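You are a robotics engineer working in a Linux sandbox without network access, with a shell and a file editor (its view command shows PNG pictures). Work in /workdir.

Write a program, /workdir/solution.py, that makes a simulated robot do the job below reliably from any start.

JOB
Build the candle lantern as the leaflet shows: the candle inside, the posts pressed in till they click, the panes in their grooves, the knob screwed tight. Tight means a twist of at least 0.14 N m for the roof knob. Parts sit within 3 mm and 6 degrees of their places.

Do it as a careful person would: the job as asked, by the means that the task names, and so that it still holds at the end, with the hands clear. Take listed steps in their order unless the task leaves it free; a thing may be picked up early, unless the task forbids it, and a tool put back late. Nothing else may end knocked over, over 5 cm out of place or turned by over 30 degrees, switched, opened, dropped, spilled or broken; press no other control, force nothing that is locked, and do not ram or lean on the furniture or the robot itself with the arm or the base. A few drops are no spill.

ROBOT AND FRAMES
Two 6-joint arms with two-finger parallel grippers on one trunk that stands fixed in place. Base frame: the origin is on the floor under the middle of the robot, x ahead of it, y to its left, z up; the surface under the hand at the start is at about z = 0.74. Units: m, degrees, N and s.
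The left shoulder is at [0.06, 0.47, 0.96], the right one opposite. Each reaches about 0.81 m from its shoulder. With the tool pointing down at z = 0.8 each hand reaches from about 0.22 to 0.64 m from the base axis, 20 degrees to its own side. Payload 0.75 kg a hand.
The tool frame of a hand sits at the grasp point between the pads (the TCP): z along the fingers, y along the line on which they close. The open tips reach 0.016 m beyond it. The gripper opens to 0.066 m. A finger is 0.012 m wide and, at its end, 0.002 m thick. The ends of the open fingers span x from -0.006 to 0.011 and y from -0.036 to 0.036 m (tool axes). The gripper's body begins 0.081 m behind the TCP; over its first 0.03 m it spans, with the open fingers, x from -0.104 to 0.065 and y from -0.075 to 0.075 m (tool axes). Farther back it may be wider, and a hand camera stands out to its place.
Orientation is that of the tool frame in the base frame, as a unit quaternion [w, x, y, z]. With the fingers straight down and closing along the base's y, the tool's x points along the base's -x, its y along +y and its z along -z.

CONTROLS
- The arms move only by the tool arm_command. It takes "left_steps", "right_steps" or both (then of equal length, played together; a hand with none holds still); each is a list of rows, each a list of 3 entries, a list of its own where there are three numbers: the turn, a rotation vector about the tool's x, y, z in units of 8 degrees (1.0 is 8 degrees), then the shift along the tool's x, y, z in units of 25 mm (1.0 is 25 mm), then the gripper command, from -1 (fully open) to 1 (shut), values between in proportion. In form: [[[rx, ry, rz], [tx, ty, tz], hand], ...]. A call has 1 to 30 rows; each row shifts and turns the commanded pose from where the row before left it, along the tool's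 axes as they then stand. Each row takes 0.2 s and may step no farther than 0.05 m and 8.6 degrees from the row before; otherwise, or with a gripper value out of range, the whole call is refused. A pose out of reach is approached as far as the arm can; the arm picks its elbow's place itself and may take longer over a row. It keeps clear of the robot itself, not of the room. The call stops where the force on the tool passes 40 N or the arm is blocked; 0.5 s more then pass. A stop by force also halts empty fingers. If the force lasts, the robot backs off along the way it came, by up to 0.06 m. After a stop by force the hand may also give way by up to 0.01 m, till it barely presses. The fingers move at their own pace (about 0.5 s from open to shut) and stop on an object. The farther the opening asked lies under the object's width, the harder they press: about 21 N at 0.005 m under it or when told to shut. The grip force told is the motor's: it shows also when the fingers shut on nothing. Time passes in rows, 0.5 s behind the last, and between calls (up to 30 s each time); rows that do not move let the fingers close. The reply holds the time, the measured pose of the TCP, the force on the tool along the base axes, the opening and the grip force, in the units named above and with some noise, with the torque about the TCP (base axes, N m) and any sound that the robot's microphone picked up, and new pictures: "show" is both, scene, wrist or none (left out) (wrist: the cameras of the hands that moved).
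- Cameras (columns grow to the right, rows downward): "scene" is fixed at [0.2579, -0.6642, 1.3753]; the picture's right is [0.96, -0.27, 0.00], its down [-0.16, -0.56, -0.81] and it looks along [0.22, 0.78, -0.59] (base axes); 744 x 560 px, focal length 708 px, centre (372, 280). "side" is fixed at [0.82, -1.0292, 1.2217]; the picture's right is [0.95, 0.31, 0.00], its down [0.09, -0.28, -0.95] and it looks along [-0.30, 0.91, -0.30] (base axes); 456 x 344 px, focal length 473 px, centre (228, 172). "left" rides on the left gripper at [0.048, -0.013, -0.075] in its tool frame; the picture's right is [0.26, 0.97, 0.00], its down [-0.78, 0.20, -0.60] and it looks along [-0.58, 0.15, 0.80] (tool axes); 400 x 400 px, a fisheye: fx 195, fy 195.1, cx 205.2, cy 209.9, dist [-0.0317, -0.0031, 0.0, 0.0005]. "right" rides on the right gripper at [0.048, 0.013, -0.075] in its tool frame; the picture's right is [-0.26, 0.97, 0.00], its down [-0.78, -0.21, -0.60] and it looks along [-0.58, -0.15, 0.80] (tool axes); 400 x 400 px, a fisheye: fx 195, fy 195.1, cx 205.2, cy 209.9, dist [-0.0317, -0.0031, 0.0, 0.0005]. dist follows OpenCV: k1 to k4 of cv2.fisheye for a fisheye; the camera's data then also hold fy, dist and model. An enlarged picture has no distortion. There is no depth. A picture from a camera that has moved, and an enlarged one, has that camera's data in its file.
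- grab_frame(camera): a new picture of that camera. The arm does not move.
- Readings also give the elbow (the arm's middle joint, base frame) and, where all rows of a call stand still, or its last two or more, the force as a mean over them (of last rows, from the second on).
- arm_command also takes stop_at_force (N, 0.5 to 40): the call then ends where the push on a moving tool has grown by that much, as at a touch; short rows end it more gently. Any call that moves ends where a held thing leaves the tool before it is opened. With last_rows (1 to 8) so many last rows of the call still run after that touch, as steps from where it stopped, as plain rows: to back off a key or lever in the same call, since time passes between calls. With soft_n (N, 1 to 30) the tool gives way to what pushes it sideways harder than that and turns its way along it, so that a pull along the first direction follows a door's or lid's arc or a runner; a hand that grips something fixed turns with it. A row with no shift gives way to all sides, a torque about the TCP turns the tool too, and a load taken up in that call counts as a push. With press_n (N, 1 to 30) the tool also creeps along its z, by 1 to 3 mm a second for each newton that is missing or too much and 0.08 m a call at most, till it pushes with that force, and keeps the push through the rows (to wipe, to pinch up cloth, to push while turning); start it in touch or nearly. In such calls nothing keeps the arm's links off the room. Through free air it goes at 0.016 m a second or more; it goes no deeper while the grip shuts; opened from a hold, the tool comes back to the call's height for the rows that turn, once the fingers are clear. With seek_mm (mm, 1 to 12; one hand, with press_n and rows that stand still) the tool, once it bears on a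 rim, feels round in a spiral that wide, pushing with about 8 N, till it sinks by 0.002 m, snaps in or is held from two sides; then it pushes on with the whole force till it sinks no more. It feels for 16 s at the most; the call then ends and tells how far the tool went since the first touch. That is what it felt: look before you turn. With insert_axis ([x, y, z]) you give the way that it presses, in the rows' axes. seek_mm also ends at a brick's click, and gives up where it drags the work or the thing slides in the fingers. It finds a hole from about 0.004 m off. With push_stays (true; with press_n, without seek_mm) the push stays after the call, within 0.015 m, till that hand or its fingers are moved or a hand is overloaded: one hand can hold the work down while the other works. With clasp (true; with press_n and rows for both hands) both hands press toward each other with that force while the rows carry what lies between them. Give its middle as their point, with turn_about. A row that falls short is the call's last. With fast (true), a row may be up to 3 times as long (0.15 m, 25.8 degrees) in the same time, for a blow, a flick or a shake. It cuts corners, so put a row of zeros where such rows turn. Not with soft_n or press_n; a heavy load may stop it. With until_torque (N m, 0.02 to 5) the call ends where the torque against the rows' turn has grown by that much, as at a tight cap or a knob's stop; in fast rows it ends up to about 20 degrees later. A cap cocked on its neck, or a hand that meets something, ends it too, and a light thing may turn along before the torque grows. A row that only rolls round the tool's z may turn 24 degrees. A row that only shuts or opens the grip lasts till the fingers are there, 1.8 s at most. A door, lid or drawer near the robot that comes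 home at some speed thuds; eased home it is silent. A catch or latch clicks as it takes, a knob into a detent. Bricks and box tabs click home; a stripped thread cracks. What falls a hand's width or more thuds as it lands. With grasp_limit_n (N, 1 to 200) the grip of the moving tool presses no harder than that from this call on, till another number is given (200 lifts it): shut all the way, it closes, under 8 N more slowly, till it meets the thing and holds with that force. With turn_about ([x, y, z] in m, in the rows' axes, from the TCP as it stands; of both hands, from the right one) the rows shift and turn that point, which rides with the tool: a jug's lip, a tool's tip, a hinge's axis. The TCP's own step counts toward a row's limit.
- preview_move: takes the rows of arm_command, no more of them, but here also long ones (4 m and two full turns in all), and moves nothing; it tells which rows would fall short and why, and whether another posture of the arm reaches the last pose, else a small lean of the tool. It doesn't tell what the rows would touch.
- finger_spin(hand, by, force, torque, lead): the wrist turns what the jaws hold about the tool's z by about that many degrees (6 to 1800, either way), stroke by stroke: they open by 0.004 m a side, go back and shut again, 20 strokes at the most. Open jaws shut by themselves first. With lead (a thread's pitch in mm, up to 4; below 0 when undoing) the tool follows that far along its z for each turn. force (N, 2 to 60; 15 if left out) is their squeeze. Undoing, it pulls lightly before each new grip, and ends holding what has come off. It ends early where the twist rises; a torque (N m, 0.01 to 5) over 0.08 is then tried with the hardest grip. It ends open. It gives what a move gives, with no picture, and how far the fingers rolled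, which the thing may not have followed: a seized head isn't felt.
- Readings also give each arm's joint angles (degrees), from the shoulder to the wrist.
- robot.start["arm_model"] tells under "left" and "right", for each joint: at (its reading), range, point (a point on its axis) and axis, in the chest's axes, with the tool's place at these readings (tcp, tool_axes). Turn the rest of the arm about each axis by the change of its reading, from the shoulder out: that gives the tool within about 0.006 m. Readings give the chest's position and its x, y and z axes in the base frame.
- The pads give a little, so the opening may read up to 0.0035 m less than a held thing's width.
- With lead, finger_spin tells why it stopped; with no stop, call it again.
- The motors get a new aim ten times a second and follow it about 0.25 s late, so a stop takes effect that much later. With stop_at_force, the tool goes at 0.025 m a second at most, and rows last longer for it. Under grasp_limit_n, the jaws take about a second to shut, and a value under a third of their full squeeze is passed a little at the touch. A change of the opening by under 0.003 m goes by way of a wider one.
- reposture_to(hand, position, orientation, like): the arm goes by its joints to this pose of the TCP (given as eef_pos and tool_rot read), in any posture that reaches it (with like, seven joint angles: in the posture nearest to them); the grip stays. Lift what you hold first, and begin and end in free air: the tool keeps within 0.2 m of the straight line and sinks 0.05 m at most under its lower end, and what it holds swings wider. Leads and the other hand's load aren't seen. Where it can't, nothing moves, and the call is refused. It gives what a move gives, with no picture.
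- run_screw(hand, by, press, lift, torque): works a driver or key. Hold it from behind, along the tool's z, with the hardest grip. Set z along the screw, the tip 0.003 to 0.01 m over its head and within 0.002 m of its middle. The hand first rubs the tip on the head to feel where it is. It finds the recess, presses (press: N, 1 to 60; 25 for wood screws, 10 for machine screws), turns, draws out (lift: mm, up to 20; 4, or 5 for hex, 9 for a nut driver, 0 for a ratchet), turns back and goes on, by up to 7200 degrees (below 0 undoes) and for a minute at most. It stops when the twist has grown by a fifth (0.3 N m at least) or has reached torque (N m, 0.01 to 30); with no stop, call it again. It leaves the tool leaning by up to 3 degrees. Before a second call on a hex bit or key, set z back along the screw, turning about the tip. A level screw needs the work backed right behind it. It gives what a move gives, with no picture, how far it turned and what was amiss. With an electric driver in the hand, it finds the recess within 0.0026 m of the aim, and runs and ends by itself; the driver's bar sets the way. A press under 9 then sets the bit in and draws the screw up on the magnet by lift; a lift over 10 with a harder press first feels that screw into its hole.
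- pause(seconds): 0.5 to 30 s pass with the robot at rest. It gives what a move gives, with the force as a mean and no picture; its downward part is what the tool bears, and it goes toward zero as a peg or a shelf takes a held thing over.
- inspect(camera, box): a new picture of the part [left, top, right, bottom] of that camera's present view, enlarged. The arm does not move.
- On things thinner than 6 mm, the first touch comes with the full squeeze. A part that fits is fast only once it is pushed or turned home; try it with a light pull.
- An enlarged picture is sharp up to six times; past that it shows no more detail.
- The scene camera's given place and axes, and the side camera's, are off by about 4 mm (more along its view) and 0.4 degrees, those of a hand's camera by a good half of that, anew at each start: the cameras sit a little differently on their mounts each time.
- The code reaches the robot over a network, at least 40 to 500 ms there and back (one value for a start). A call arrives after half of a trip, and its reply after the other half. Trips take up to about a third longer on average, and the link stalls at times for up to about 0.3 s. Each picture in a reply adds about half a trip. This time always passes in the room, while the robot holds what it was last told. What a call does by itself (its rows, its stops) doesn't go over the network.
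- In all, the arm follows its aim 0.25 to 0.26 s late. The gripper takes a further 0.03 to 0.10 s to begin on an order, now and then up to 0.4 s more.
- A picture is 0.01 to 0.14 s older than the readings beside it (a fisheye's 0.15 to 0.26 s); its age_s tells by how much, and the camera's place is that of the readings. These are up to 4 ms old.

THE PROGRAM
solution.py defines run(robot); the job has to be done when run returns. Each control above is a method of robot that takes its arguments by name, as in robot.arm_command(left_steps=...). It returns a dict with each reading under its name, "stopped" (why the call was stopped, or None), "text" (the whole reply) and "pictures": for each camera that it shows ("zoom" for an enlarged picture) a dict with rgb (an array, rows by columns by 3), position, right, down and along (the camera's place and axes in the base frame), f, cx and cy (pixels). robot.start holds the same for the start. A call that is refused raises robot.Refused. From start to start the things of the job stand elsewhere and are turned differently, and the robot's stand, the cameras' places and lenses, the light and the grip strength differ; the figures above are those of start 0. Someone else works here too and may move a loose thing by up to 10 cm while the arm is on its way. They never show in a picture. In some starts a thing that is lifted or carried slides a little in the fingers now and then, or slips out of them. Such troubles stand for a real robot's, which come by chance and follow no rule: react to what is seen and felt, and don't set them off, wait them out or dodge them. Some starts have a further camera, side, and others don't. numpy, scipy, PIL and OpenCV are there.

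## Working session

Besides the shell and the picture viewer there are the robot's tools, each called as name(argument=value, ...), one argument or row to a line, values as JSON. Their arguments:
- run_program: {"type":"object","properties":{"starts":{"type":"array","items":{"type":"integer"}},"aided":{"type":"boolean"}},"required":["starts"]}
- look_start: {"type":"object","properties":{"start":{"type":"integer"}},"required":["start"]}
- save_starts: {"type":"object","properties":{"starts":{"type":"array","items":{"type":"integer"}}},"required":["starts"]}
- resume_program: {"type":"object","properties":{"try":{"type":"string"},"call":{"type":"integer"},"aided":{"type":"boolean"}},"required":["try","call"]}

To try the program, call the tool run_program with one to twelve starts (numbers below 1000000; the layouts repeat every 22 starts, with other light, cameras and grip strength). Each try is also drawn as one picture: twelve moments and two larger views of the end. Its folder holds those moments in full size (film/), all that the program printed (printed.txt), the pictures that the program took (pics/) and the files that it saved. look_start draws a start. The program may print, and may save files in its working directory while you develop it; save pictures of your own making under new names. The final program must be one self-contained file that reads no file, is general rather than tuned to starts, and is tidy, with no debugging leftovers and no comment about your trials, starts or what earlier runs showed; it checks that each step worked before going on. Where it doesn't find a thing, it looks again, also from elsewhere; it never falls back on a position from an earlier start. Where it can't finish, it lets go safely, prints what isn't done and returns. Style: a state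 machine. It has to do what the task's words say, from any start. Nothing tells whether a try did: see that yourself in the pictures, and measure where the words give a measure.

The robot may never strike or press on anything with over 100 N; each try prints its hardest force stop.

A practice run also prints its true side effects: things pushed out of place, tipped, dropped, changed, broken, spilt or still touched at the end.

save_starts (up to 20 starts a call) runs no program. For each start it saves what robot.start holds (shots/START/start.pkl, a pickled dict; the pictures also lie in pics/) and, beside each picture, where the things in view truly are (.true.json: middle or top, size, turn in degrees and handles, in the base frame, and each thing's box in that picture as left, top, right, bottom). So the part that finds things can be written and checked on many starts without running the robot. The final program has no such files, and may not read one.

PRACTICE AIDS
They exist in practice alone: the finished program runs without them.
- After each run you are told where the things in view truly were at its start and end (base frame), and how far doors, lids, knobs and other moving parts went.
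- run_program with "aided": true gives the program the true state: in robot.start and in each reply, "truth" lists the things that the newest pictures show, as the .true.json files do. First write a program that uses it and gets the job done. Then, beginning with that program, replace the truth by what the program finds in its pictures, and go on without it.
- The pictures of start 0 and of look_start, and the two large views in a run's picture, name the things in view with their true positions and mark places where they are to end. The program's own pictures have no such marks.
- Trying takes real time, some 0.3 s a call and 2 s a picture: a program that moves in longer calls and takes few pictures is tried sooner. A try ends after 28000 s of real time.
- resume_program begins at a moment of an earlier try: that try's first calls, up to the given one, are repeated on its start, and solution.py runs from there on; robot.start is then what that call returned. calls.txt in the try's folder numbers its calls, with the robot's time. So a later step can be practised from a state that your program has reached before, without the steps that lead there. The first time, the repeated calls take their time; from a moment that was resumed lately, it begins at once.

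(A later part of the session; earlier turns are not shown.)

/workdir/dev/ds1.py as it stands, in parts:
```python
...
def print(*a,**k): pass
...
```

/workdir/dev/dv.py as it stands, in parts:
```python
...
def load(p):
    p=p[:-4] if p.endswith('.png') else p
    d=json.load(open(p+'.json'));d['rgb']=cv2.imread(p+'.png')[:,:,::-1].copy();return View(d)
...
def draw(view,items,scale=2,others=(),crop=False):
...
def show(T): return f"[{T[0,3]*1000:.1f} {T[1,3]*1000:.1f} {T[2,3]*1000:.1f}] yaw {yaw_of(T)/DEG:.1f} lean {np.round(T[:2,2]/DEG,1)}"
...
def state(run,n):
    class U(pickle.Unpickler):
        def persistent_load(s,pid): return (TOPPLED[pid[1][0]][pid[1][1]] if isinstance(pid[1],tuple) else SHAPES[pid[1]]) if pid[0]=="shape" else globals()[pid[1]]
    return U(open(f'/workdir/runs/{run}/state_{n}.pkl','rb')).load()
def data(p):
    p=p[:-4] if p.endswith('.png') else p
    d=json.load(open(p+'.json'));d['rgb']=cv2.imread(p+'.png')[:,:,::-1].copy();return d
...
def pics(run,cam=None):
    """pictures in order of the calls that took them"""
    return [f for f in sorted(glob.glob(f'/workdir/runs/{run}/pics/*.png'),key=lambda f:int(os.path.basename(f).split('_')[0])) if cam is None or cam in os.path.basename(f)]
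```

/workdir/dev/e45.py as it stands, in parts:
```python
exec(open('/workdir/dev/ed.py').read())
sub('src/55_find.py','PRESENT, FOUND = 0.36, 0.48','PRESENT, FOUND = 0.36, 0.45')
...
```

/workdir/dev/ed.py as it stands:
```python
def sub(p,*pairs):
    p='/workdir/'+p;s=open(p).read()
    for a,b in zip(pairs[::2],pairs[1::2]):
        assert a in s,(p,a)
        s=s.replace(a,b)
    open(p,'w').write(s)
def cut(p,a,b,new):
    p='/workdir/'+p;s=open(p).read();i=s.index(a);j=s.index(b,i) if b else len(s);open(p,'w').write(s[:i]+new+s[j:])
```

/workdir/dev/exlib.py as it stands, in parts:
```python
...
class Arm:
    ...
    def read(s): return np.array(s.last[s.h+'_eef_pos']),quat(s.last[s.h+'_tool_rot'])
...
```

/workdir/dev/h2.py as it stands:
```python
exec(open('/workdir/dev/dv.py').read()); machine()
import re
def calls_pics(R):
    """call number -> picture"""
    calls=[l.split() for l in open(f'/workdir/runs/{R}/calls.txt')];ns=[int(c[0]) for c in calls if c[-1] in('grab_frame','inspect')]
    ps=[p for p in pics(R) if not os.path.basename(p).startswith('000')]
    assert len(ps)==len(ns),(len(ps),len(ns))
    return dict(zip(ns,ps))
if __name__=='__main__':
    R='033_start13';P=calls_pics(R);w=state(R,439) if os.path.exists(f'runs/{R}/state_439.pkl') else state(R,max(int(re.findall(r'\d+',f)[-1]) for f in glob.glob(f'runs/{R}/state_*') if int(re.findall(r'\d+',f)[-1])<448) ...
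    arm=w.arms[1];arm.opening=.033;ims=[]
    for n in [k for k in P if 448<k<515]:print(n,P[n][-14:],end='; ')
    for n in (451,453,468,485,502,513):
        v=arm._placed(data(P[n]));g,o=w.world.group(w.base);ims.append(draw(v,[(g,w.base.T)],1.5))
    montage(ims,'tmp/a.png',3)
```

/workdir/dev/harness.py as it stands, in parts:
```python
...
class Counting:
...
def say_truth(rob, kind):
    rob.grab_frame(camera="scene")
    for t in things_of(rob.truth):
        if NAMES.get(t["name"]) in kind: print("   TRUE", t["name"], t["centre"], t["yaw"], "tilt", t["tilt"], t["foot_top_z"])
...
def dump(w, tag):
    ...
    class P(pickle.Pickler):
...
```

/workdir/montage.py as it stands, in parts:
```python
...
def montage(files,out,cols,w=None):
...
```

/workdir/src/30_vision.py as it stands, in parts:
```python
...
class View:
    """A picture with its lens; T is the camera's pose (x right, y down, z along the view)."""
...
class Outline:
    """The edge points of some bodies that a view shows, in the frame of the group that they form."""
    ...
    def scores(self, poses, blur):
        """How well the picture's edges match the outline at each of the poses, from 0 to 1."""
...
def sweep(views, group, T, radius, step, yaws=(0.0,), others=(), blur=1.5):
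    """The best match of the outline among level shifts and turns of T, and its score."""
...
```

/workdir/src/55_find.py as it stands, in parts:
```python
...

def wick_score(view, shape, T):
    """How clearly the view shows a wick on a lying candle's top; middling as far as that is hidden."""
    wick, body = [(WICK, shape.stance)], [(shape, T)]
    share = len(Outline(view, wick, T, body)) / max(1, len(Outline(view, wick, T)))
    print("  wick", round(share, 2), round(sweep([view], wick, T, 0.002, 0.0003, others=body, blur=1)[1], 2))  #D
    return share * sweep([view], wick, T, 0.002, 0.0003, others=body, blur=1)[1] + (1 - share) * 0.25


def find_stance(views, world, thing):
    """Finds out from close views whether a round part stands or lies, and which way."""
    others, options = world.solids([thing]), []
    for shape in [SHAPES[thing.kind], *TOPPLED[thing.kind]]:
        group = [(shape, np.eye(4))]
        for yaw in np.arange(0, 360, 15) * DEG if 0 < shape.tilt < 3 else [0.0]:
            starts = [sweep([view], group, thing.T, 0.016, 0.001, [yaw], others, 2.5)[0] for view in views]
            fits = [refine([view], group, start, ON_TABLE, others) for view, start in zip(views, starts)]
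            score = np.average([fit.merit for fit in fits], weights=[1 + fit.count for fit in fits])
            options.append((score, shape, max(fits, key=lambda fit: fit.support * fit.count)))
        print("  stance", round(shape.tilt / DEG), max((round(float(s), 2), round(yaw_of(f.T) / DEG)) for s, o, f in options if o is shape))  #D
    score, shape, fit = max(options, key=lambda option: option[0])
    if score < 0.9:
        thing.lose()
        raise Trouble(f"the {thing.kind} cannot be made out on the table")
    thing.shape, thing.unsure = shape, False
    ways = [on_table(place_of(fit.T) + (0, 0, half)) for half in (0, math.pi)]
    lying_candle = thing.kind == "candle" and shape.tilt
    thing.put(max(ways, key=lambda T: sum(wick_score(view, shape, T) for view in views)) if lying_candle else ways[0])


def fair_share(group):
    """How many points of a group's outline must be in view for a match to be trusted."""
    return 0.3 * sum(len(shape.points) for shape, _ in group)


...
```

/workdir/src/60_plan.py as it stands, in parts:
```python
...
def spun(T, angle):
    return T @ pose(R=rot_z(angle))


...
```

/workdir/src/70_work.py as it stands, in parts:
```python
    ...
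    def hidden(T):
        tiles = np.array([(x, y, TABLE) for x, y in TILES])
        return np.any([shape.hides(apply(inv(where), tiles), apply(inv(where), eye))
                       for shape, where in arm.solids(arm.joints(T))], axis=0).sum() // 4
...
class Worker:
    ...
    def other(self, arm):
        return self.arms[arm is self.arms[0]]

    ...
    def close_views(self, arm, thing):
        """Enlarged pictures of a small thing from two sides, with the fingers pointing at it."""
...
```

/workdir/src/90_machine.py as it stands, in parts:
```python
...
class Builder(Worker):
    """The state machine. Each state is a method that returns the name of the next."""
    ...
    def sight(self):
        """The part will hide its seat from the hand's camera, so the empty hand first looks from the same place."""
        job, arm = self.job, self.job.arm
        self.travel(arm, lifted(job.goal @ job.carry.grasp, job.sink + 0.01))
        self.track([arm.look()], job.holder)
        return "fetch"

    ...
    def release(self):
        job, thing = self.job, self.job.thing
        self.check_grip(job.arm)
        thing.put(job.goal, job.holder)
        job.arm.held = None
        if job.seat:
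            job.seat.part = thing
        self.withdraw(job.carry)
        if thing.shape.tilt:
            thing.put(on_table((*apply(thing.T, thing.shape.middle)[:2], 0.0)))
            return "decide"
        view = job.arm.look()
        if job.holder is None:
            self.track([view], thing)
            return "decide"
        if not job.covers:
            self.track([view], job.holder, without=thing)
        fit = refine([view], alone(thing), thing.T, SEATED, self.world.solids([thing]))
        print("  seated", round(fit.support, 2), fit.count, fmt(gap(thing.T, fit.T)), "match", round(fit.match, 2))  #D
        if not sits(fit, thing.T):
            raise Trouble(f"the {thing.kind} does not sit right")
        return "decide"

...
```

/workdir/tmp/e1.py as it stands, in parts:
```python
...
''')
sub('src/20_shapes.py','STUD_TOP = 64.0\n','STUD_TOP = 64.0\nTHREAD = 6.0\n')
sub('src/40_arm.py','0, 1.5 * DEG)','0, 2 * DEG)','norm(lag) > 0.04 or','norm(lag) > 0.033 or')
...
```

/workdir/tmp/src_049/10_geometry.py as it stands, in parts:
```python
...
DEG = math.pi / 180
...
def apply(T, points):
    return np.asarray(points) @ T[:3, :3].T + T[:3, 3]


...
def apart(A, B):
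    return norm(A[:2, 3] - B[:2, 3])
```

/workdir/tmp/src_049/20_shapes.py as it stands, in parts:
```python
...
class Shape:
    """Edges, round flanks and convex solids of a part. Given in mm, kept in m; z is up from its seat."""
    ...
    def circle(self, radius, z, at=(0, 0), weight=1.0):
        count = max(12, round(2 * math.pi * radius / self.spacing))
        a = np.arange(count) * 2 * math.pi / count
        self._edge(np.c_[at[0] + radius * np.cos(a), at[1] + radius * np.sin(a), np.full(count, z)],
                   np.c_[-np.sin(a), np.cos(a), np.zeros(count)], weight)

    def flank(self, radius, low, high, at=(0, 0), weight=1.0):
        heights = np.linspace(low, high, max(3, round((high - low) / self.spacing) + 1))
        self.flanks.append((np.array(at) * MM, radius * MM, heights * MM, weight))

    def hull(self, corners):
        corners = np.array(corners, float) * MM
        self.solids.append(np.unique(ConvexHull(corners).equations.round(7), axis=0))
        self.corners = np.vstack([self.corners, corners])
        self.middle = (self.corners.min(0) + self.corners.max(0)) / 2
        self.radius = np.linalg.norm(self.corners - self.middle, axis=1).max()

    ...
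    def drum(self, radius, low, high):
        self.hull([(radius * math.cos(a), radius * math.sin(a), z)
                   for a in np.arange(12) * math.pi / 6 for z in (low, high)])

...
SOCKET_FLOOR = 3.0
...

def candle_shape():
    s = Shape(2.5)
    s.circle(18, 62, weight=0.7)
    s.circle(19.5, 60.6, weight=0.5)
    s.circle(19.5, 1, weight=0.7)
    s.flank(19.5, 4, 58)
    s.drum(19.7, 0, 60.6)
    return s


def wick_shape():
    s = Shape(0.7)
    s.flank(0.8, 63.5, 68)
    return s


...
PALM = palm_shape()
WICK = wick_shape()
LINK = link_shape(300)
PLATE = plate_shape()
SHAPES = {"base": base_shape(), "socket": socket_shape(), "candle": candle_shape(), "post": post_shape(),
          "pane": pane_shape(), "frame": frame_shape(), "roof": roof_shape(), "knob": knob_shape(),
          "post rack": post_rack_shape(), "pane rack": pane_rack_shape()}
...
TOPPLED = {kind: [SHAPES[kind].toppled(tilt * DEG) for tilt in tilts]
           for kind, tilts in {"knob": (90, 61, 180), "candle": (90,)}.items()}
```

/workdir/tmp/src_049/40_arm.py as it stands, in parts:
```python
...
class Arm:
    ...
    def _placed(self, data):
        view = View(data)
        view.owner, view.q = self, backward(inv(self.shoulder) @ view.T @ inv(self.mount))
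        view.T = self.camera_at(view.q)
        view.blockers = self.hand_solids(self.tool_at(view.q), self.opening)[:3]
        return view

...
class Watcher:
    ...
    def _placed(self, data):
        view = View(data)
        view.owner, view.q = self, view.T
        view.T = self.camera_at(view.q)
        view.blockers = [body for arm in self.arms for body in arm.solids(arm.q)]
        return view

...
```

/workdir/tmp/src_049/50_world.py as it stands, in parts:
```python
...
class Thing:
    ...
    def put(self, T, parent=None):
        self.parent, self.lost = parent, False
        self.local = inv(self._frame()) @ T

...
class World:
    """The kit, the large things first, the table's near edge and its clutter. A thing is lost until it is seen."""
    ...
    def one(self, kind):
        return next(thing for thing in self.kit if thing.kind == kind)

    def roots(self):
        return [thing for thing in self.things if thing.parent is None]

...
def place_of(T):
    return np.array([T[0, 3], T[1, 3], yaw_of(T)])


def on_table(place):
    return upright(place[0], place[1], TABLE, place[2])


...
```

```bash
cd /workdir; cat dev/harness.py; d=$(ls -td runs/* | head -1); echo $d; cut -c1-160 $d/log.txt | head -80
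```

```text
# ================================================================ DEV
import pickle, time, os, traceback
np.set_printoptions(precision=4, suppress=True, linewidth=200)
class Counting:
    def __init__(s, r): s._r = r; s.start = r.start; s.n = 0; s.last = r.start; s.truth = {}; s.note(r.start)
    def note(s, out):
        if out.get("truth"): s.truth = out["truth"]
    def __getattr__(s, k):
        if k.startswith("_"): raise AttributeError(k)
        f = getattr(s._r, k)
        if k == "Refused": return f
        def g(**a):
            out = f(**a); s.n += 1; s.note(out)
            if "t" in out: s.last = out
            txt = out.get("text", "")
            extra = [l for l in txt.split("\n") if l and not l.startswith(("t:", "left_", "right_", "left joints", "right joints", "stops so far", "chest", "truth", "It is shown", "Shown", "Picture")) and k not in ("grab_frame", "inspect")]
            if extra: print("   #%d %s: %s" % (s.n, k, " | ".join(extra)[:400]))
            return out
        return g
NAMES = {'lantern base':'base','candle socket':'socket','red pillar candle':'candle','amber glass pane':'pane','top frame':'frame','lantern roof':'roof','lantern post':'post','roof knob':'knob','post rack':'post rack','pane rack':'pane rack'}
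def things_of(t): return t["things"] if isinstance(t, dict) else t
def say_truth(rob, kind):
    rob.grab_frame(camera="scene")
    for t in things_of(rob.truth):
        if NAMES.get(t["name"]) in kind: print("   TRUE", t["name"], t["centre"], t["yaw"], "tilt", t["tilt"], t["foot_top_z"])
def show(T): return f"[{T[0,3]*1000:.1f} {T[1,3]*1000:.1f} {T[2,3]*1000:.1f}] yaw {yaw_of(T)/DEG:.1f} lean {np.round(T[:2,2]/DEG,1)}"
def fmt(g): return f"{np.round(g[:3]*1000,2)} {np.round(g[3:]/DEG,2)}"
_pic = [0]
def overlay(view, items, tag, others=()):
    sc = 2 if view.width <= 400 else 1.2
    im = cv2.resize(view.rgb[:, :, ::-1], None, fx=sc, fy=sc, interpolation=cv2.INTER_CUBIC)
    for k, (g, T) in enumerate(items):
        for p in Outline(view, g, T, others).pixels:
            cv2.circle(im, tuple(np.rint(((p+.5)*sc-.5)*16).astype(int)), 14, [(255,255,0),(0,255,0),(255,0,255)][k%3], -1, cv2.LINE_AA, 4)
    _pic[0] += 1; cv2.putText(im, f"{_pic[0]} {tag}", (5, 22), 0, .7, (255, 255, 255), 2); cv2.imwrite(f"v{_pic[0]:03d}.jpg", im)
def snap(w, point, tag, r=0.05):
    v = w.scene.look(); z = w.scene.zoom(v, np.array(point) + np.array([[r,r,r],[-r,-r,-r],[r,-r,0],[-r,r,0]]))
    overlay(z, [], tag)
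def all_shapes(): return {**SHAPES, **{(k, i): s for k in TOPPLED for i, s in enumerate(TOPPLED[k])}}
def dump(w, tag):
    objs = [w] + w.arms + [w.scene]; rob = w.robot
    for o in objs: o.robot = None
    class P(pickle.Pickler):
        def persistent_id(s, o):
            if isinstance(o, Shape): return ("shape", next(k for k, v in all_shapes().items() if v is o))
            if isinstance(o, type) and globals().get(o.__name__) is o and o.__module__ == Shape.__module__: return ("class", o.__name__)
    with open(f"state_{rob.n}.pkl", "wb") as f: P(f).dump(w)
    for o in objs: o.robot = rob
    print(f"== state {rob.n} {tag} t={rob.last.get('t')} cpu={time.process_time():.0f}")
def undump(data, rob):
    import io
    class U(pickle.Unpickler):
        def persistent_load(s, pid): return all_shapes()[pid[1]] if pid[0] == "shape" else globals()[pid[1]]
    w = U(io.BytesIO(data)).load()
    for o in [w] + w.arms + [w.scene]: o.robot = rob
    for t in w.world.kit: t.__dict__.setdefault("unsure", False)
    w.world.__dict__.setdefault("clutter", np.zeros((0, 2)))
    if w.job: w.job.__dict__.setdefault("slides", 0)
    return w

def dev_others(w, view, thing):
    out = []
    for o in w.world.roots():
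        if o is not thing.root:
            g, others = w.world.group(o); f = refine([view], g, o.T, ON_TABLE, others)
            if f.count: out.append(f"{o.kind} {f.support:.2f}/{f.match:.2f}/{f.count}/{apart(f.T, o.T)*1000:.0f}")
    print("  others", ", ".join(out))
def truth_list(rob): return [(NAMES[t["name"]], t) for t in things_of(rob.truth) if t["name"] in NAMES] if rob.truth else []
def dev_state(w, state):
    rob = w.robot
    if state in ("decide", "recover"): dump(w, state)
    else: print(f"-- {state} #{rob.n} t={rob.last.get('t')}")
    if state in ("decide", "recover", "report") and rob.truth and w.world.things:
        rob.grab_frame(camera="scene"); L = truth_list(rob); bad = []
        for t in w.world.things:
            c = [u for n, u in L if n == t.kind]
            if not c: continue
            mid = apply(t.T, t.shape.middle); u = min(c, key=lambda u: norm(np.array(u["centre"]) - mid))
            dz = u["foot_top_z"][0] + (0.012 if t.kind == "post" else 0) - t.T[2, 3]; d = norm(np.array(u["centre"][:2]) - mid[:2])
            if d > 0.013 or abs(dz) > 0.0014 or u["tilt"] > 3: bad.append(f"{t.kind} d={d*1000:.0f} dz={dz*1000:.0f} tilt={u['tilt']} at {u['centre']}")
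        if bad: print("  !!TRUTH", "; ".join(bad))
def dev_snap(w, view): overlay(view, [], "recover #%d" % w.robot.n)
import builtins, sys
_log = []
def print(*a, **k):
    line = " ".join(map(str, a))
    with open("log.txt", "a") as f: f.write(line + "\n")
    if re.match(r"(\w+: |not |END|Trace)", line): _log.append(line.replace("; the commanded pose is now the measured one", "")[:110])
import re
def run(robot):
    rob = Counting(robot)
    try:
        if STATE: rob.n = CALL; w = undump(STATE, rob); w.work(RESUME(w))
        else: w = Builder(rob); w.work()
    except Exception: print(traceback.format_exc()); _log.append(traceback.format_exc()[-300:])
    else: print("END filled", sum(s.part is not None for s in w.seats), "calls", rob.n, "t", rob.last.get("t"), "cpu %.0f" % time.process_time())
    builtins.print("\n".join(_log[-5:]))
def RESUME(w): return "decide"
runs/054_start285
== state 499 decide t=945.8 cpu=1
-- fetch #499 t=945.8
  plan frame seat 0.99 left [467.7 459.2 758.5] yaw 0.0 lean [0. 0.] -> [394.0 102.8 884.5] yaw 0.0 lean [0. 0.]
  track frame 0.89 0.67 214 [-1.5  -0.68  0.84] [-0.01 -0.    0.06]
  other post rack 0.76 28
    settle 2 [-0.3  0.4 -0.1] [ -1. -47.  96.  -3.  39.   9.] [-0.15  1.12 -0.33 -0.59 -0.37  0.36] [ 6.8  0.3 -2.9]
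  pinch frame miss [-0.3  0.4 -0.1] opening 20.9
  hold 0.93 0.66 141 [ 0.68  0.54 -2.06] [0.21 0.16 0.03] 20.9
-- carry #507 t=961.2
-- align #508 t=967.3
  track base 0.73 0.49 267 [ 0.13 -0.32  0.04] [ 0.01 -0.01 -0.01]
  hold 0.93 0.68 141 [ 0.45  0.61 -1.61] [0.13 0.09 0.04] 20.9
  track base 0.71 0.47 228 [-0.16  0.2   0.03] [ 0.   -0.01 -0.01]
  hold 0.93 0.71 144 [ 0.69  0.25 -1.78] [0.2  0.07 0.09] 20.9
    settle 2 [-0.4  0.8  0. ] [-47. -47.  64.  -3.  71. -29.] [-0.08  1.04  0.    0.29 -0.25  0.1 ] [ 5.9 -7.1 -1. ]
    settle 3 [-0.1  0.4  0.6] [-47. -47.  64.  -3.  71. -29.] [-0.08  1.05  0.04  0.28 -0.33  0.1 ] [ 5.3 -7.2  0.1]
  aligned 0.24 [-0.06  0.41  0.58] off [ 0.18 -0.37 14.42] [-0.12 -0.14 -0.01]
-- insert #514 t=973.6
  lower 0.0 push None: [-0.54  0.53  0.94] [0.05 0.13 0.03] [-0.1  1.6  1.3] 20.9
  lower 0.0 push 8: [-0.4   0.41  0.79] [-0.05  0.    0.02] [-7.7  7.2 13.3] 20.9
-- release #516 t=978.2
  track base 0.77 0.48 363 [-0.67 -0.07  0.08] [ 0.02 -0.02  0.41]
  seated 0.93 190 [0.06 0.57 0.95] [ 0.19 -0.05 -0.26] match 0.72
== state 520 decide t=982.5 cpu=1
Traceback (most recent call last):
  File "solution.py", line 2614, in run
    if STATE: rob.n = CALL; w = undump(STATE, rob); w.work(RESUME(w))
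                                                    ~~~~~~^^^^^^^^^^^
  File "solution.py", line 2037, in work
    state = getattr(self, state)()
  File "solution.py", line 2626, in decide
    if self.seats[-3].part: say_truth(self.robot, ["frame"]); return None
                            ~~~~~~~~~^^^^^^^^^^^^^^^^^^^^^^^
  File "solution.py", line 2545, in say_truth
    for t in things_of(rob.truth):
             ~~~~~~~~~^^^^^^^^^^^
  File "solution.py", line 2542, in things_of
    def things_of(t): return t["things"] if isinstance(t, dict) else t
                             ~^^^^^^^^^^
KeyError: 'things'
```

```bash
cd /workdir; ls runs | tail -3; grep -n "UNTURNED" src/*.py; grep -n "== state" runs/053_start266/log.txt | head -12
```

```text
053_start287
053_start288
054_start285
src/55_find.py:6:UNTURNED = np.r_[ON_TABLE[:5], 0.1 * DEG]
src/90_machine.py:328:            self.track(views, job.holder, spread=UNTURNED if thing.kind == "frame" else ON_TABLE)
36:== state 48 decide t=151.6 cpu=66
55:== state 69 decide t=207.2 cpu=69
69:== state 78 recover t=225.3 cpu=70
81:== state 97 decide t=266.1 cpu=73
122:== state 128 decide t=319.6 cpu=76
255:== state 226 recover t=502.1 cpu=84
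272:== state 249 decide t=557.9 cpu=86
418:== state 359 recover t=757.3 cpu=98
436:== state 383 decide t=818.4 cpu=100
579:== state 497 recover t=1006.9 cpu=104
596:== state 520 decide t=1061.8 cpu=106
728:== state 620 recover t=1225.6 cpu=110
```

```bash
cd /workdir; cp -r src tmp/src_054; cat > tmp/e.py <<'EOF'
exec(open('/workdir/dev/ed.py').read())
sub('src/20_shapes.py',
'''def candle_shape():''','''def mouth_shape():
    s = Shape(1.5)
    s.circle(21.4, 16)
    return s


def candle_shape():''',
'WICK = wick_shape()\n','',
'''{"knob": (90, 61, 180), "candle": (90,)}.items()}''','''{"knob": (90, 61, 180), "candle": (90,), "socket": (90, 180)}.items()}
# What tells the top from the bottom where the two have the same outline.
MARKS = {"candle": wick_shape(), "socket": mouth_shape()}''')
cut('src/55_find.py','def wick_score','def find_stance','''def mark_score(view, mark, shape, T):
    """How clearly the view shows the mark on a part's top; middling as far as that is hidden."""
    group, body = [(mark, shape.stance)], [(shape, T)]
    share = len(Outline(view, group, T, body)) / max(1, len(Outline(view, group, T)))
    print("  mark", round(shape.tilt / DEG), round(share, 2), round(sweep([view], group, T, 0.002, 0.0003, others=body, blur=1)[1], 2))  #D
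    return share * sweep([view], group, T, 0.002, 0.0003, others=body, blur=1)[1] + (1 - share) * 0.25


def marked_stance(views, kind, shape, T):
    """Of that shape at T and the same part turned end for end, the one that the part's mark speaks for."""
    if 0 < shape.tilt < 3:
        ways = [(shape, T), (shape, spun(T, math.pi))]
    else:
        ways = [(other, T) for other in (SHAPES[kind], *TOPPLED[kind]) if not 0 < other.tilt < 3]
    return max(ways, key=lambda way: sum(mark_score(view, MARKS[kind], *way) for view in views))


''')
cut('src/55_find.py','    thing.shape, thing.unsure = shape, False','def fair_share','''    T = on_table(place_of(fit.T))
    thing.shape, T = marked_stance(views, thing.kind, shape, T) if thing.kind in MARKS else (shape, T)
    thing.unsure = False
    thing.put(T)


''')
EOF
python3 tmp/e.py; cat > dev/z2.py <<'EOF'
def RESUME(w): return "recover"
_decide = Builder.decide
_fs = find_stance
_n = [0]
def find_stance(views, world, thing):
    _n[0] += 1
    pickle.dump(([dict(rgb=v.rgb, f=v.f, centre=v.centre, dist=v.dist, T=v.T) for v in views], thing.T), open(f"close_{_n[0]}.pkl", "wb"))
    _fs(views, world, thing)
    say_truth(W[0].robot, [thing.kind]); print("  found", thing.shape.tilt / DEG, show(thing.T))
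W = []
def decide(self):
    W[:] = [self]
    if any(t.unsure or t.shape.tilt for t in self.world.roots()): self.job = None; return "examine"
    if _n[0] and len(DONE) == 0: DONE.append(1); self.world.one("socket").unsure = True; return "examine"
    return None
DONE = []
Builder.decide = decide
EOF
python3 build.py dev/z2.py 053_start266 78
```

```text
(no output)
```

resume_program(
  try="053_start266",
  call=78,
  aided=true,
)

```text
start 266: the program ran to its end; ended at 301 s after 37 calls; force stops 0; side effects: none; picture: runs/055_start266/film.png
truly, at the start (base frame, m): lantern base middle [0.442, 0.034, 0.752], turned 68.0 degrees; candle socket middle [0.299, -0.071, 0.748], turned 113.0 degrees; red pillar candle middle [0.295, -0.246, 0.771], turned -87.0 degrees; amber glass pane middle [0.532, 0.209, 0.796], turned -76.0 degrees; amber glass pane middle [0.574, 0.219, 0.796], turned -76.0 degrees; amber glass pane middle [0.613, 0.228, 0.796], turned -76.0 degrees; amber glass pane middle [0.649, 0.237, 0.796], turned -76.0 degrees; top frame middle [0.464, -0.138, 0.746], turned -1.0 degrees; lantern roof middle [0.615, -0.168, 0.772], turned -163.0 degrees; lantern post middle [0.3, 0.224, 0.809], turned -65.0 degrees; lantern post middle [0.325, 0.169, 0.809], turned -65.0 degrees; lantern post middle [0.355, 0.249, 0.809], turned -65.0 degrees; lantern post middle [0.38, 0.195, 0.809], turned -65.0 degrees; roof knob middle [0.645, 0.032, 0.751], turned -47.0 degrees; post rack middle [0.34, 0.209, 0.75], turned -65.0 degrees; pane rack middle [0.592, 0.223, 0.752], turned -76.0 degrees
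truly, at the end (base frame, m): lantern base middle [0.38, 0.066, 0.752], turned 98.0 degrees; candle socket middle [0.346, -0.064, 0.748], turned -105.0 degrees; red pillar candle middle [0.295, -0.246, 0.771], turned -87.0 degrees; amber glass pane middle [0.532, 0.209, 0.796], turned -76.0 degrees; amber glass pane middle [0.574, 0.219, 0.796], turned -76.0 degrees; amber glass pane middle [0.613, 0.228, 0.796], turned -76.0 degrees; amber glass pane middle [0.649, 0.237, 0.796], turned -76.0 degrees; top frame middle [0.464, -0.138, 0.746], turned -1.0 degrees; lantern roof middle [0.615, -0.168, 0.772], turned -163.0 degrees; lantern post middle [0.3, 0.224, 0.809], turned -65.0 degrees; lantern post middle [0.325, 0.169, 0.809], turned -65.0 degrees; lantern post middle [0.355, 0.249, 0.809], turned -65.0 degrees; lantern post middle [0.38, 0.195, 0.809], turned -65.0 degrees; roof knob middle [0.645, 0.032, 0.751], turned -47.0 degrees; post rack middle [0.34, 0.209, 0.75], turned -65.0 degrees; folded blue t-shirt middle [0.472, -0.391, 0.75], turned -91.0 degrees
END filled 0 calls 115 t 299.9 cpu 20
```

```bash
cd /workdir; d=$(ls -td runs/* | head -1); echo $d; grep -v "settle\|other " $d/log.txt | cut -c1-170 | head -120; ls $d
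```

```text
runs/055_start266
== state 78 recover t=225.3 cpu=0
  !!TRUTH socket d=86 dz=-67 tilt=180 at [0.346, -0.064, 0.748]
  review base 0.69 1223 [-0.84 -0.19  0.08] [-0.01 -0.02 -0.04]
  review frame 0.7 1702 [ 0.18 -0.05  0.07] [-0.   -0.01 -0.  ]
  review roof 0.66 1789 [ 0.12 -0.04 -0.19] [-0.01  0.    0.13]
  review post rack 0.65 2014 [ 0.07  0.32 -0.11] [-0.01 -0.06 -0.03]
  review pane rack 0.55 1661 [ 0.44  0.04 -0.08] [-0.   -0.05  0.03]
  review candle 0.8 167 [-0.06  0.15 -0.01] [ 0. -0.  0.]
  review knob 0.57 640 [ 0.1  -0.13 -0.11] [ 0. -0.  0.]
  search socket 0.76/0.31 [346.5 -64.2 740.0] yaw 0.0 lean [-0.  0.]
  search socket 0.69/0.69 [237.8 -128.3 740.1] yaw -137.9 lean [0. 0.]
  seek socket 0.11 440 [ 1.37  2.64 -5.92] [ 2.62  1.43 -1.77]
  seek socket 0.34 396 [-0.24 -0.77 -9.4 ] [-6.48  4.92  0.03]
  find socket [(0.76, None), (0.69, None), (0.13, None), (0.36, 'base')]
== state 98 decide t=266.2 cpu=18
  !!TRUTH socket d=1 dz=0 tilt=180 at [0.346, -0.064, 0.748]
-- examine #99 t=266.2
  stance 0 (1.4, 0)
  stance 90 (0.6, 46)
  stance 180 (1.68, -4)
  mark 0 1.0 0.47
  mark 0 1.0 0.67
  mark 180 0.0 0.0
  mark 180 0.0 0.0
   TRUE candle socket [0.346, -0.064, 0.748] -105.0 tilt 180 [0.74, 0.756]
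  found 0.0 [346.1 -64.2 740.0] yaw -4.2 lean [0. 0.]
== state 106 decide t=290.6 cpu=19
  !!TRUTH socket d=0 dz=0 tilt=180 at [0.346, -0.064, 0.748]
-- examine #107 t=290.6
  stance 0 (1.4, 0)
  stance 90 (0.6, 177)
  stance 180 (1.68, -5)
  mark 0 1.0 0.48
  mark 0 1.0 0.6
  mark 180 0.0 0.0
  mark 180 0.0 0.0
   TRUE candle socket [0.346, -0.064, 0.748] -105.0 tilt 180 [0.74, 0.756]
  found 0.0 [346.0 -63.8 740.0] yaw -5.5 lean [0. 0.]
== state 114 decide t=299.9 cpu=20
  !!TRUTH socket d=0 dz=0 tilt=180 at [0.346, -0.064, 0.748]
END filled 0 calls 115 t 299.9 cpu 20
calls.txt
close_1.pkl
close_2.pkl
film
film.png
log.txt
pics
printed.txt
solution.py
state_106.pkl
state_114.pkl
state_78.pkl
state_98.pkl
v001.jpg
v002.jpg
v003.jpg
v004.jpg
v005.jpg
```

```bash
cd /workdir; cat > tmp/m.py <<'EOF'
exec(open('/workdir/dev/h2.py').read().split("if __name__")[0])
R='055_start266';P=pics(R);print([os.path.basename(p) for p in P])
ims=[cv2.imread(f'runs/{R}/v001.jpg')]+[cv2.resize(cv2.imread(p),None,fx=1.5,fy=1.5) for p in P if 'zoom' in p][1:3]
montage(ims,'tmp/a.png',2)
EOF
python3 tmp/m.py
```

```text
['100_scene.png', '105_scene.png', '106_zoom.png', '108_left.png', '110_left.png', '112_left.png', '116_right.png', '118_right.png', '121_right.png', '122_scene.png', '124_right.png', '125_zoom.png', '127_right.png', '128_zoom.png', '129_scene.png', '130_scene.png', '132_right.png', '133_zoom.png', '135_right.png', '136_zoom.png', '137_scene.png', '138_scene.png']
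```

View /workdir/tmp/a.png

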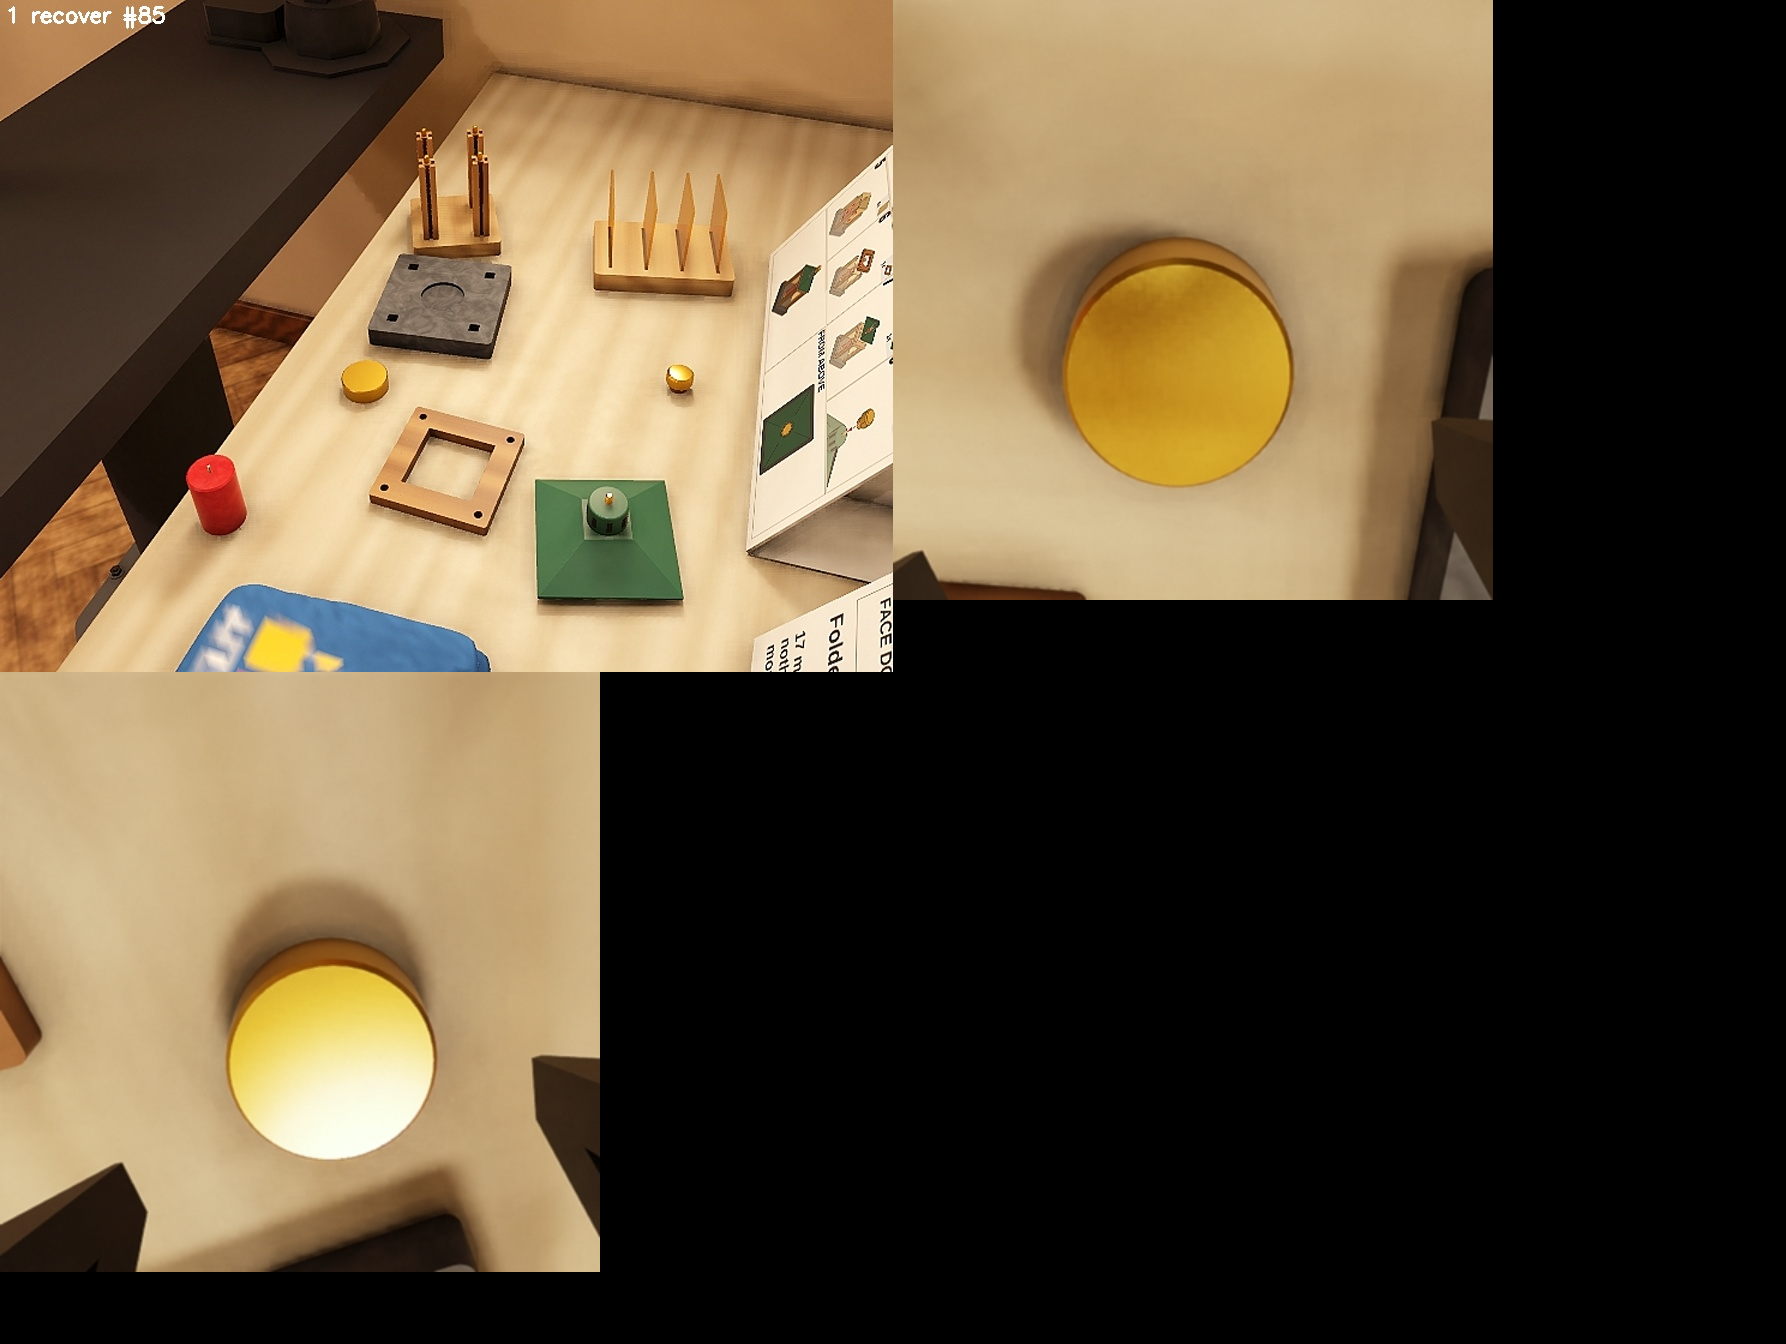

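```bash
cd /workdir; sed -n 1,295p src/40_arm.py | grep -n "class Watcher" ; sed -n '/class Watcher/,/class Friction/p' src/40_arm.py | head -70; cat > tmp/m.py <<'EOF'
exec(open('/workdir/dev/h2.py').read().split("if __name__")[0])
R='055_start266';w=state(R,78);P=lambda n:f'runs/{R}/pics/{n}.png'
for a in w.arms: a.opening=.06
v0=w.scene._placed(data(P('106_zoom')))
vs=[v0]+[w.arms[0]._placed(data(P(f'{n}_left'))) for n in (108,110,112)]+[w.arms[1]._placed(data(P(f'{n}_right'))) for n in (116,118,121)]
sh=TOPPLED['socket'][0];T=on_table((.2378,-.1283,-137.9*DEG));g=[(sh,np.eye(4))]
for v in vs:
    o=Outline(v,g,T);print(len(o),o.scores([T],1))
montage([draw(v,[(g,T)],1.3) for v in vs[:1]+vs[4:]],'tmp/a.png',2)
EOF
python3 tmp/m.py
```

```text
271:class Watcher:
class Watcher:
    """A camera that is fixed in the room. Its flaws are the error of its given pose."""

    spread = np.r_[4 * MM, 4 * MM, 8 * MM, [0.4 * DEG] * 3]
    jitter = np.r_[[0.05 * MM] * 3, [0.005 * DEG] * 3]

    def __init__(self, robot, name, arms):
        self.robot, self.name, self.arms = robot, name, arms
        self.flaws = np.zeros(6)

    def camera_at(self, given, flaws=None):
        return nudged(given, self.flaws if flaws is None else flaws)

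    def _placed(self, data):
        view = View(data)
        view.owner, view.q = self, view.T
        view.T = self.camera_at(view.q)
        view.blockers = [body for arm in self.arms for body in arm.solids(arm.q)]
        return view

    def look(self):
        return self._placed(self.robot.grab_frame(camera=self.name)["pictures"][self.name])

    def zoom(self, view, points):
        return self._placed(self.robot.inspect(camera=self.name, box=view.box(points))["pictures"]["zoom"])
132 [0.6969]
0 [0.]
0 [0.]
0 [0.]
0 [0.]
0 [0.]
0 [0.]
```

```bash
cd /workdir; cat >> tmp/m.py <<'EOF'
montage([draw(v0,[(g,T)],4,crop=True),cv2.resize(v0.rgb[:,:,::-1],None,fx=.8,fy=.8)],'tmp/a.png',2)
EOF
python3 tmp/m.py >/dev/null
```

```text
(no output)
```

View /workdir/tmp/a.png

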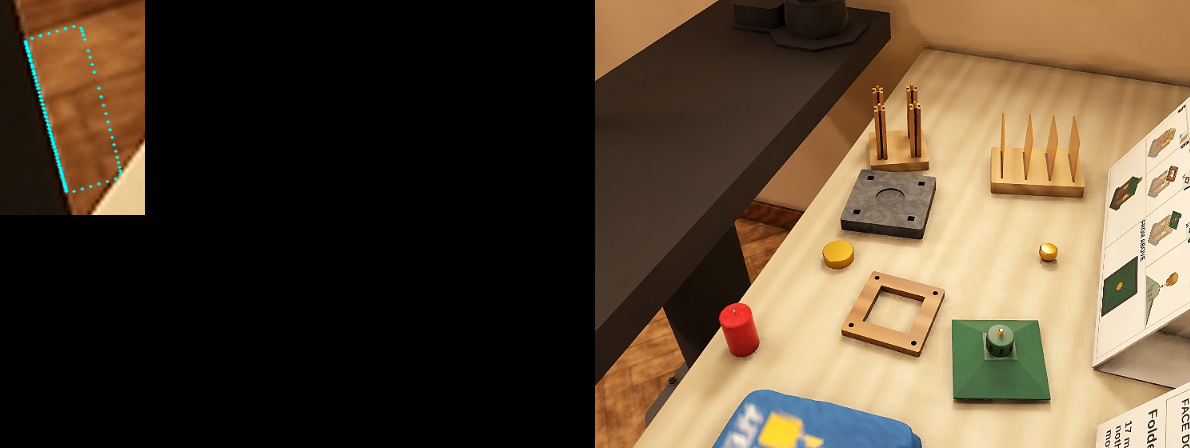

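```bash
cd /workdir; sed -i 's/"socket": (90, 180)/"socket": (180, 90)/' src/20_shapes.py; cat > dev/z3.py <<'EOF'
def RESUME(w): return "decide"
def decide(self):
    thing = self.world.one("socket"); arm = min(self.arms, key=lambda arm: apart(thing.T, arm.shoulder))
    views = self.close_views(arm, thing)
    pickle.dump(([dict(rgb=v.rgb, f=v.f, centre=v.centre, dist=v.dist, T=v.T) for v in views], thing.T), open("close_1.pkl", "wb"))
    return None
Builder.decide = decide
EOF
python3 build.py dev/z3.py 053_start266 48; ls runs/053_start28[0-4]/state_4?.pkl runs/053_start28[0-4]/state_5?.pkl
```

```text
runs/053_start280/state_47.pkl
runs/053_start281/state_48.pkl
runs/053_start282/state_48.pkl
runs/053_start283/state_48.pkl
runs/053_start284/state_48.pklls: cannot access 'runs/053_start28[0-4]/state_5?.pkl': No such file or directory
```

resume_program(
  try="053_start266",
  call=48,
)

```text
start 266: the program ran to its end; ended at 169 s after 8 calls; force stops 0; side effects: none; picture: runs/056_start266/film.png
truly, at the start (base frame, m): lantern base middle [0.442, 0.034, 0.752], turned 68.0 degrees; candle socket middle [0.299, -0.071, 0.748], turned 113.0 degrees; red pillar candle middle [0.295, -0.246, 0.771], turned -87.0 degrees; amber glass pane middle [0.532, 0.209, 0.796], turned -76.0 degrees; amber glass pane middle [0.574, 0.219, 0.796], turned -76.0 degrees; amber glass pane middle [0.613, 0.228, 0.796], turned -76.0 degrees; amber glass pane middle [0.649, 0.237, 0.796], turned -76.0 degrees; top frame middle [0.464, -0.138, 0.746], turned -1.0 degrees; lantern roof middle [0.615, -0.168, 0.772], turned -163.0 degrees; lantern post middle [0.3, 0.224, 0.809], turned -65.0 degrees; lantern post middle [0.325, 0.169, 0.809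], turned -65.0 degrees; lantern post middle [0.355, 0.249, 0.809], turned -65.0 degrees; lantern post middle [0.38, 0.195, 0.809], turned -65.0 degrees; roof knob middle [0.645, 0.032, 0.751], turned -47.0 degrees; post rack middle [0.34, 0.209, 0.75], turned -65.0 degrees; pane rack middle [0.592, 0.223, 0.752], turned -76.0 degrees
truly, at the end (base frame, m): lantern base middle [0.442, 0.034, 0.752], turned 68.0 degrees; candle socket middle [0.299, -0.071, 0.748], turned 113.0 degrees; red pillar candle middle [0.295, -0.246, 0.771], turned -87.0 degrees; amber glass pane middle [0.532, 0.209, 0.796], turned -76.0 degrees; amber glass pane middle [0.574, 0.219, 0.796], turned -76.0 degrees; amber glass pane middle [0.613, 0.228, 0.796], turned -76.0 degrees; amber glass pane middle [0.649, 0.237, 0.796], turned -76.0 degrees; top frame middle [0.464, -0.138, 0.746], turned -1.0 degrees; lantern roof middle [0.615, -0.168, 0.772], turned -163.0 degrees; lantern post middle [0.3, 0.224, 0.809], turned -65.0 degrees; lantern post middle [0.325, 0.169, 0.809], turned -65.0 degrees; lantern post middle [0.355, 0.249, 0.809], turned -65.0 degrees; lantern post middle [0.38, 0.195, 0.809], turned -65.0 degrees; roof knob middle [0.645, 0.032, 0.751], turned -47.0 degrees; post rack middle [0.34, 0.209, 0.75], turned -65.0 degrees; folded blue t-shirt middle [0.462, -0.395, 0.771], turned -89.0 degrees
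END filled 0 calls 56 t 169.1 cpu 0
```

```bash
cd /workdir; d=$(ls -td runs/* | head -1); echo $d; cat > tmp/m.py <<EOF
exec(open('/workdir/dev/h2.py').read().split("if __name__")[0])
vs,T=pickle.load(open('$d/close_1.pkl','rb'))
montage([cv2.resize(v['rgb'][:,:,::-1],None,fx=1.5,fy=1.5) for v in vs],'tmp/a.png',2)
EOF
python3 tmp/m.py
```

```text
runs/056_start266
```

View /workdir/tmp/a.png

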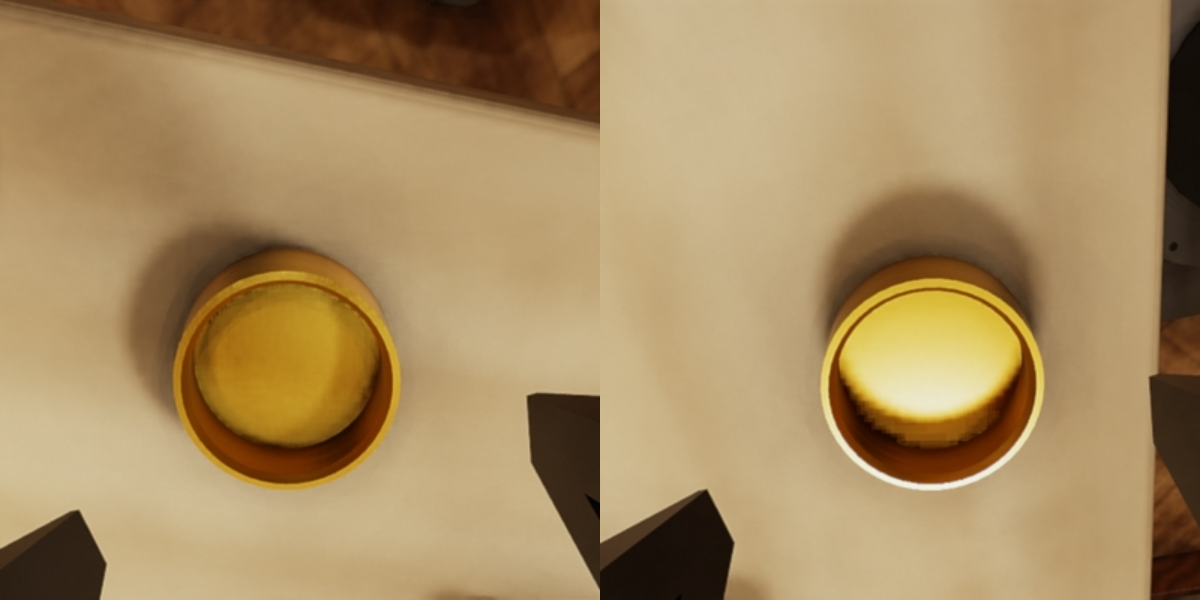

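```bash
cd /workdir; cat > tmp/e.py <<'EOF'
exec(open('/workdir/dev/ed.py').read())
cut('src/20_shapes.py','def mouth_shape','def candle_shape','''def socket_floor_shape():
    """The edge of the socket's floor, within the wall that hides some of it."""
    s = Shape(3.0)
    s.circle(20.3, SOCKET_FLOOR)
    s.drum(23.3, 0, SOCKET_FLOOR - 0.5)
    for a in np.arange(12) * math.pi / 6:
        s.hull([(r * math.cos(b), r * math.sin(b), z) for r in (21.3, 23.3) for b in (a, a + 0.54) for z in (0, 16)])
    return s


''')
sub('src/20_shapes.py','mouth_shape()}','socket_floor_shape()}',
'''    s.flank(0.8, 63.5, 68)
''','''    s.flank(0.8, 63.5, 68)
    s.drum(19.7, 0, 60.6)
''','def wick_shape():\n','def wick_shape():\n    """The wick, on the candle that may hide it."""\n')
cut('src/55_find.py','def mark_score','def find_stance','''def mark_evidence(view, mark, shape, T):
    """How much the view speaks for or against the mark of a part's top, as far as that would be in sight."""
    group = [(mark, shape.stance)]
    print("  mark", round(shape.tilt / DEG), len(Outline(view, group, T)), round(sweep([view], group, T, 0.002, 0.0003, blur=1)[1], 2))  #D
    return len(Outline(view, group, T)) * (sweep([view], group, T, 0.002, 0.0003, blur=1)[1] - 0.25)


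def marked_stance(views, thing, shape, T):
    """Of that shape at T and the same turned end for end, the one that the mark speaks for; in doubt, as it was."""
    if 0 < shape.tilt < 3:
        ways = [(shape, T), (shape, spun(T, math.pi))]
    else:
        ways = [(other, T) for other in (SHAPES[thing.kind], *TOPPLED[thing.kind]) if not 0 < other.tilt < 3]
    return max(ways, key=lambda way: 0.5 * way[1][:3, 0] @ thing.T[:3, 0]
               + sum(mark_evidence(view, MARKS[thing.kind], *way) for view in views))


''')
sub('src/55_find.py','marked_stance(views, thing.kind, shape, T)','marked_stance(views, thing, shape, T)')
sub('src/90_machine.py','''            thing.put(on_table((*apply(thing.T, thing.shape.middle)[:2], 0.0)))
''','''            axis = (thing.T @ thing.shape.stance)[:3, 2]
            thing.put(on_table((*apply(thing.T, thing.shape.middle)[:2], math.atan2(axis[1], axis[0]))))
''')
EOF
python3 tmp/e.py; cat > dev/r1.py <<'EOF'
exec(open('/workdir/dev/h2.py').read().split("if __name__")[0])
class Trouble(Exception): pass
ims=[]
for f in sorted(glob.glob('runs/*/close_*.pkl')):
    ds,T=pickle.load(open(f,'rb'));vs=[]
    for d in ds:
        v=View(dict(rgb=d['rgb'],f=d['f'][0],fy=d['f'][1],cx=d['centre'][0]+.5,cy=d['centre'][1]+.5,right=d['T'][:3,0],down=d['T'][:3,1],along=d['T'][:3,2],position=d['T'][:3,3]));vs.append(v)
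    w=World();t=w.one('socket');t.put(T);print(f);find_stance(vs,w,t);print('  =>',t.shape.tilt/DEG,show(t.T))
    ims+=[draw(v,[([(MARKS['socket'],t.shape.stance)],t.T)],1.2) for v in vs]
montage(ims[-8:],'tmp/a.png',4)
EOF
python3 dev/r1.py
```

```text
runs/055_start266/close_1.pkl
  stance 0 (1.4, 0)
  stance 180 (1.68, -4)
  stance 90 (0.6, 46)
  mark 0 26 0.1
  mark 0 26 0.08
  mark 180 0 0.0
  mark 180 0 0.0
  => 180.0 [346.1 -64.2 740.0] yaw -4.2 lean [0. 0.]
runs/055_start266/close_2.pkl
  stance 0 (1.4, 0)
  stance 180 (1.68, -5)
  stance 90 (0.6, 177)
  mark 0 25 0.08
  mark 0 26 0.09
  mark 180 0 0.0
  mark 180 0 0.0
  => 180.0 [346.0 -63.8 740.0] yaw -5.5 lean [0. 0.]
runs/056_start266/close_1.pkl
  stance 0 (1.74, -58)
  stance 180 (1.42, -54)
  stance 90 (0.73, 33)
  mark 0 26 0.7
  mark 0 25 0.64
  mark 180 0 0.0
  mark 180 0 0.0
  => 0.0 [298.3 -71.2 740.0] yaw -57.5 lean [0. 0.]
```

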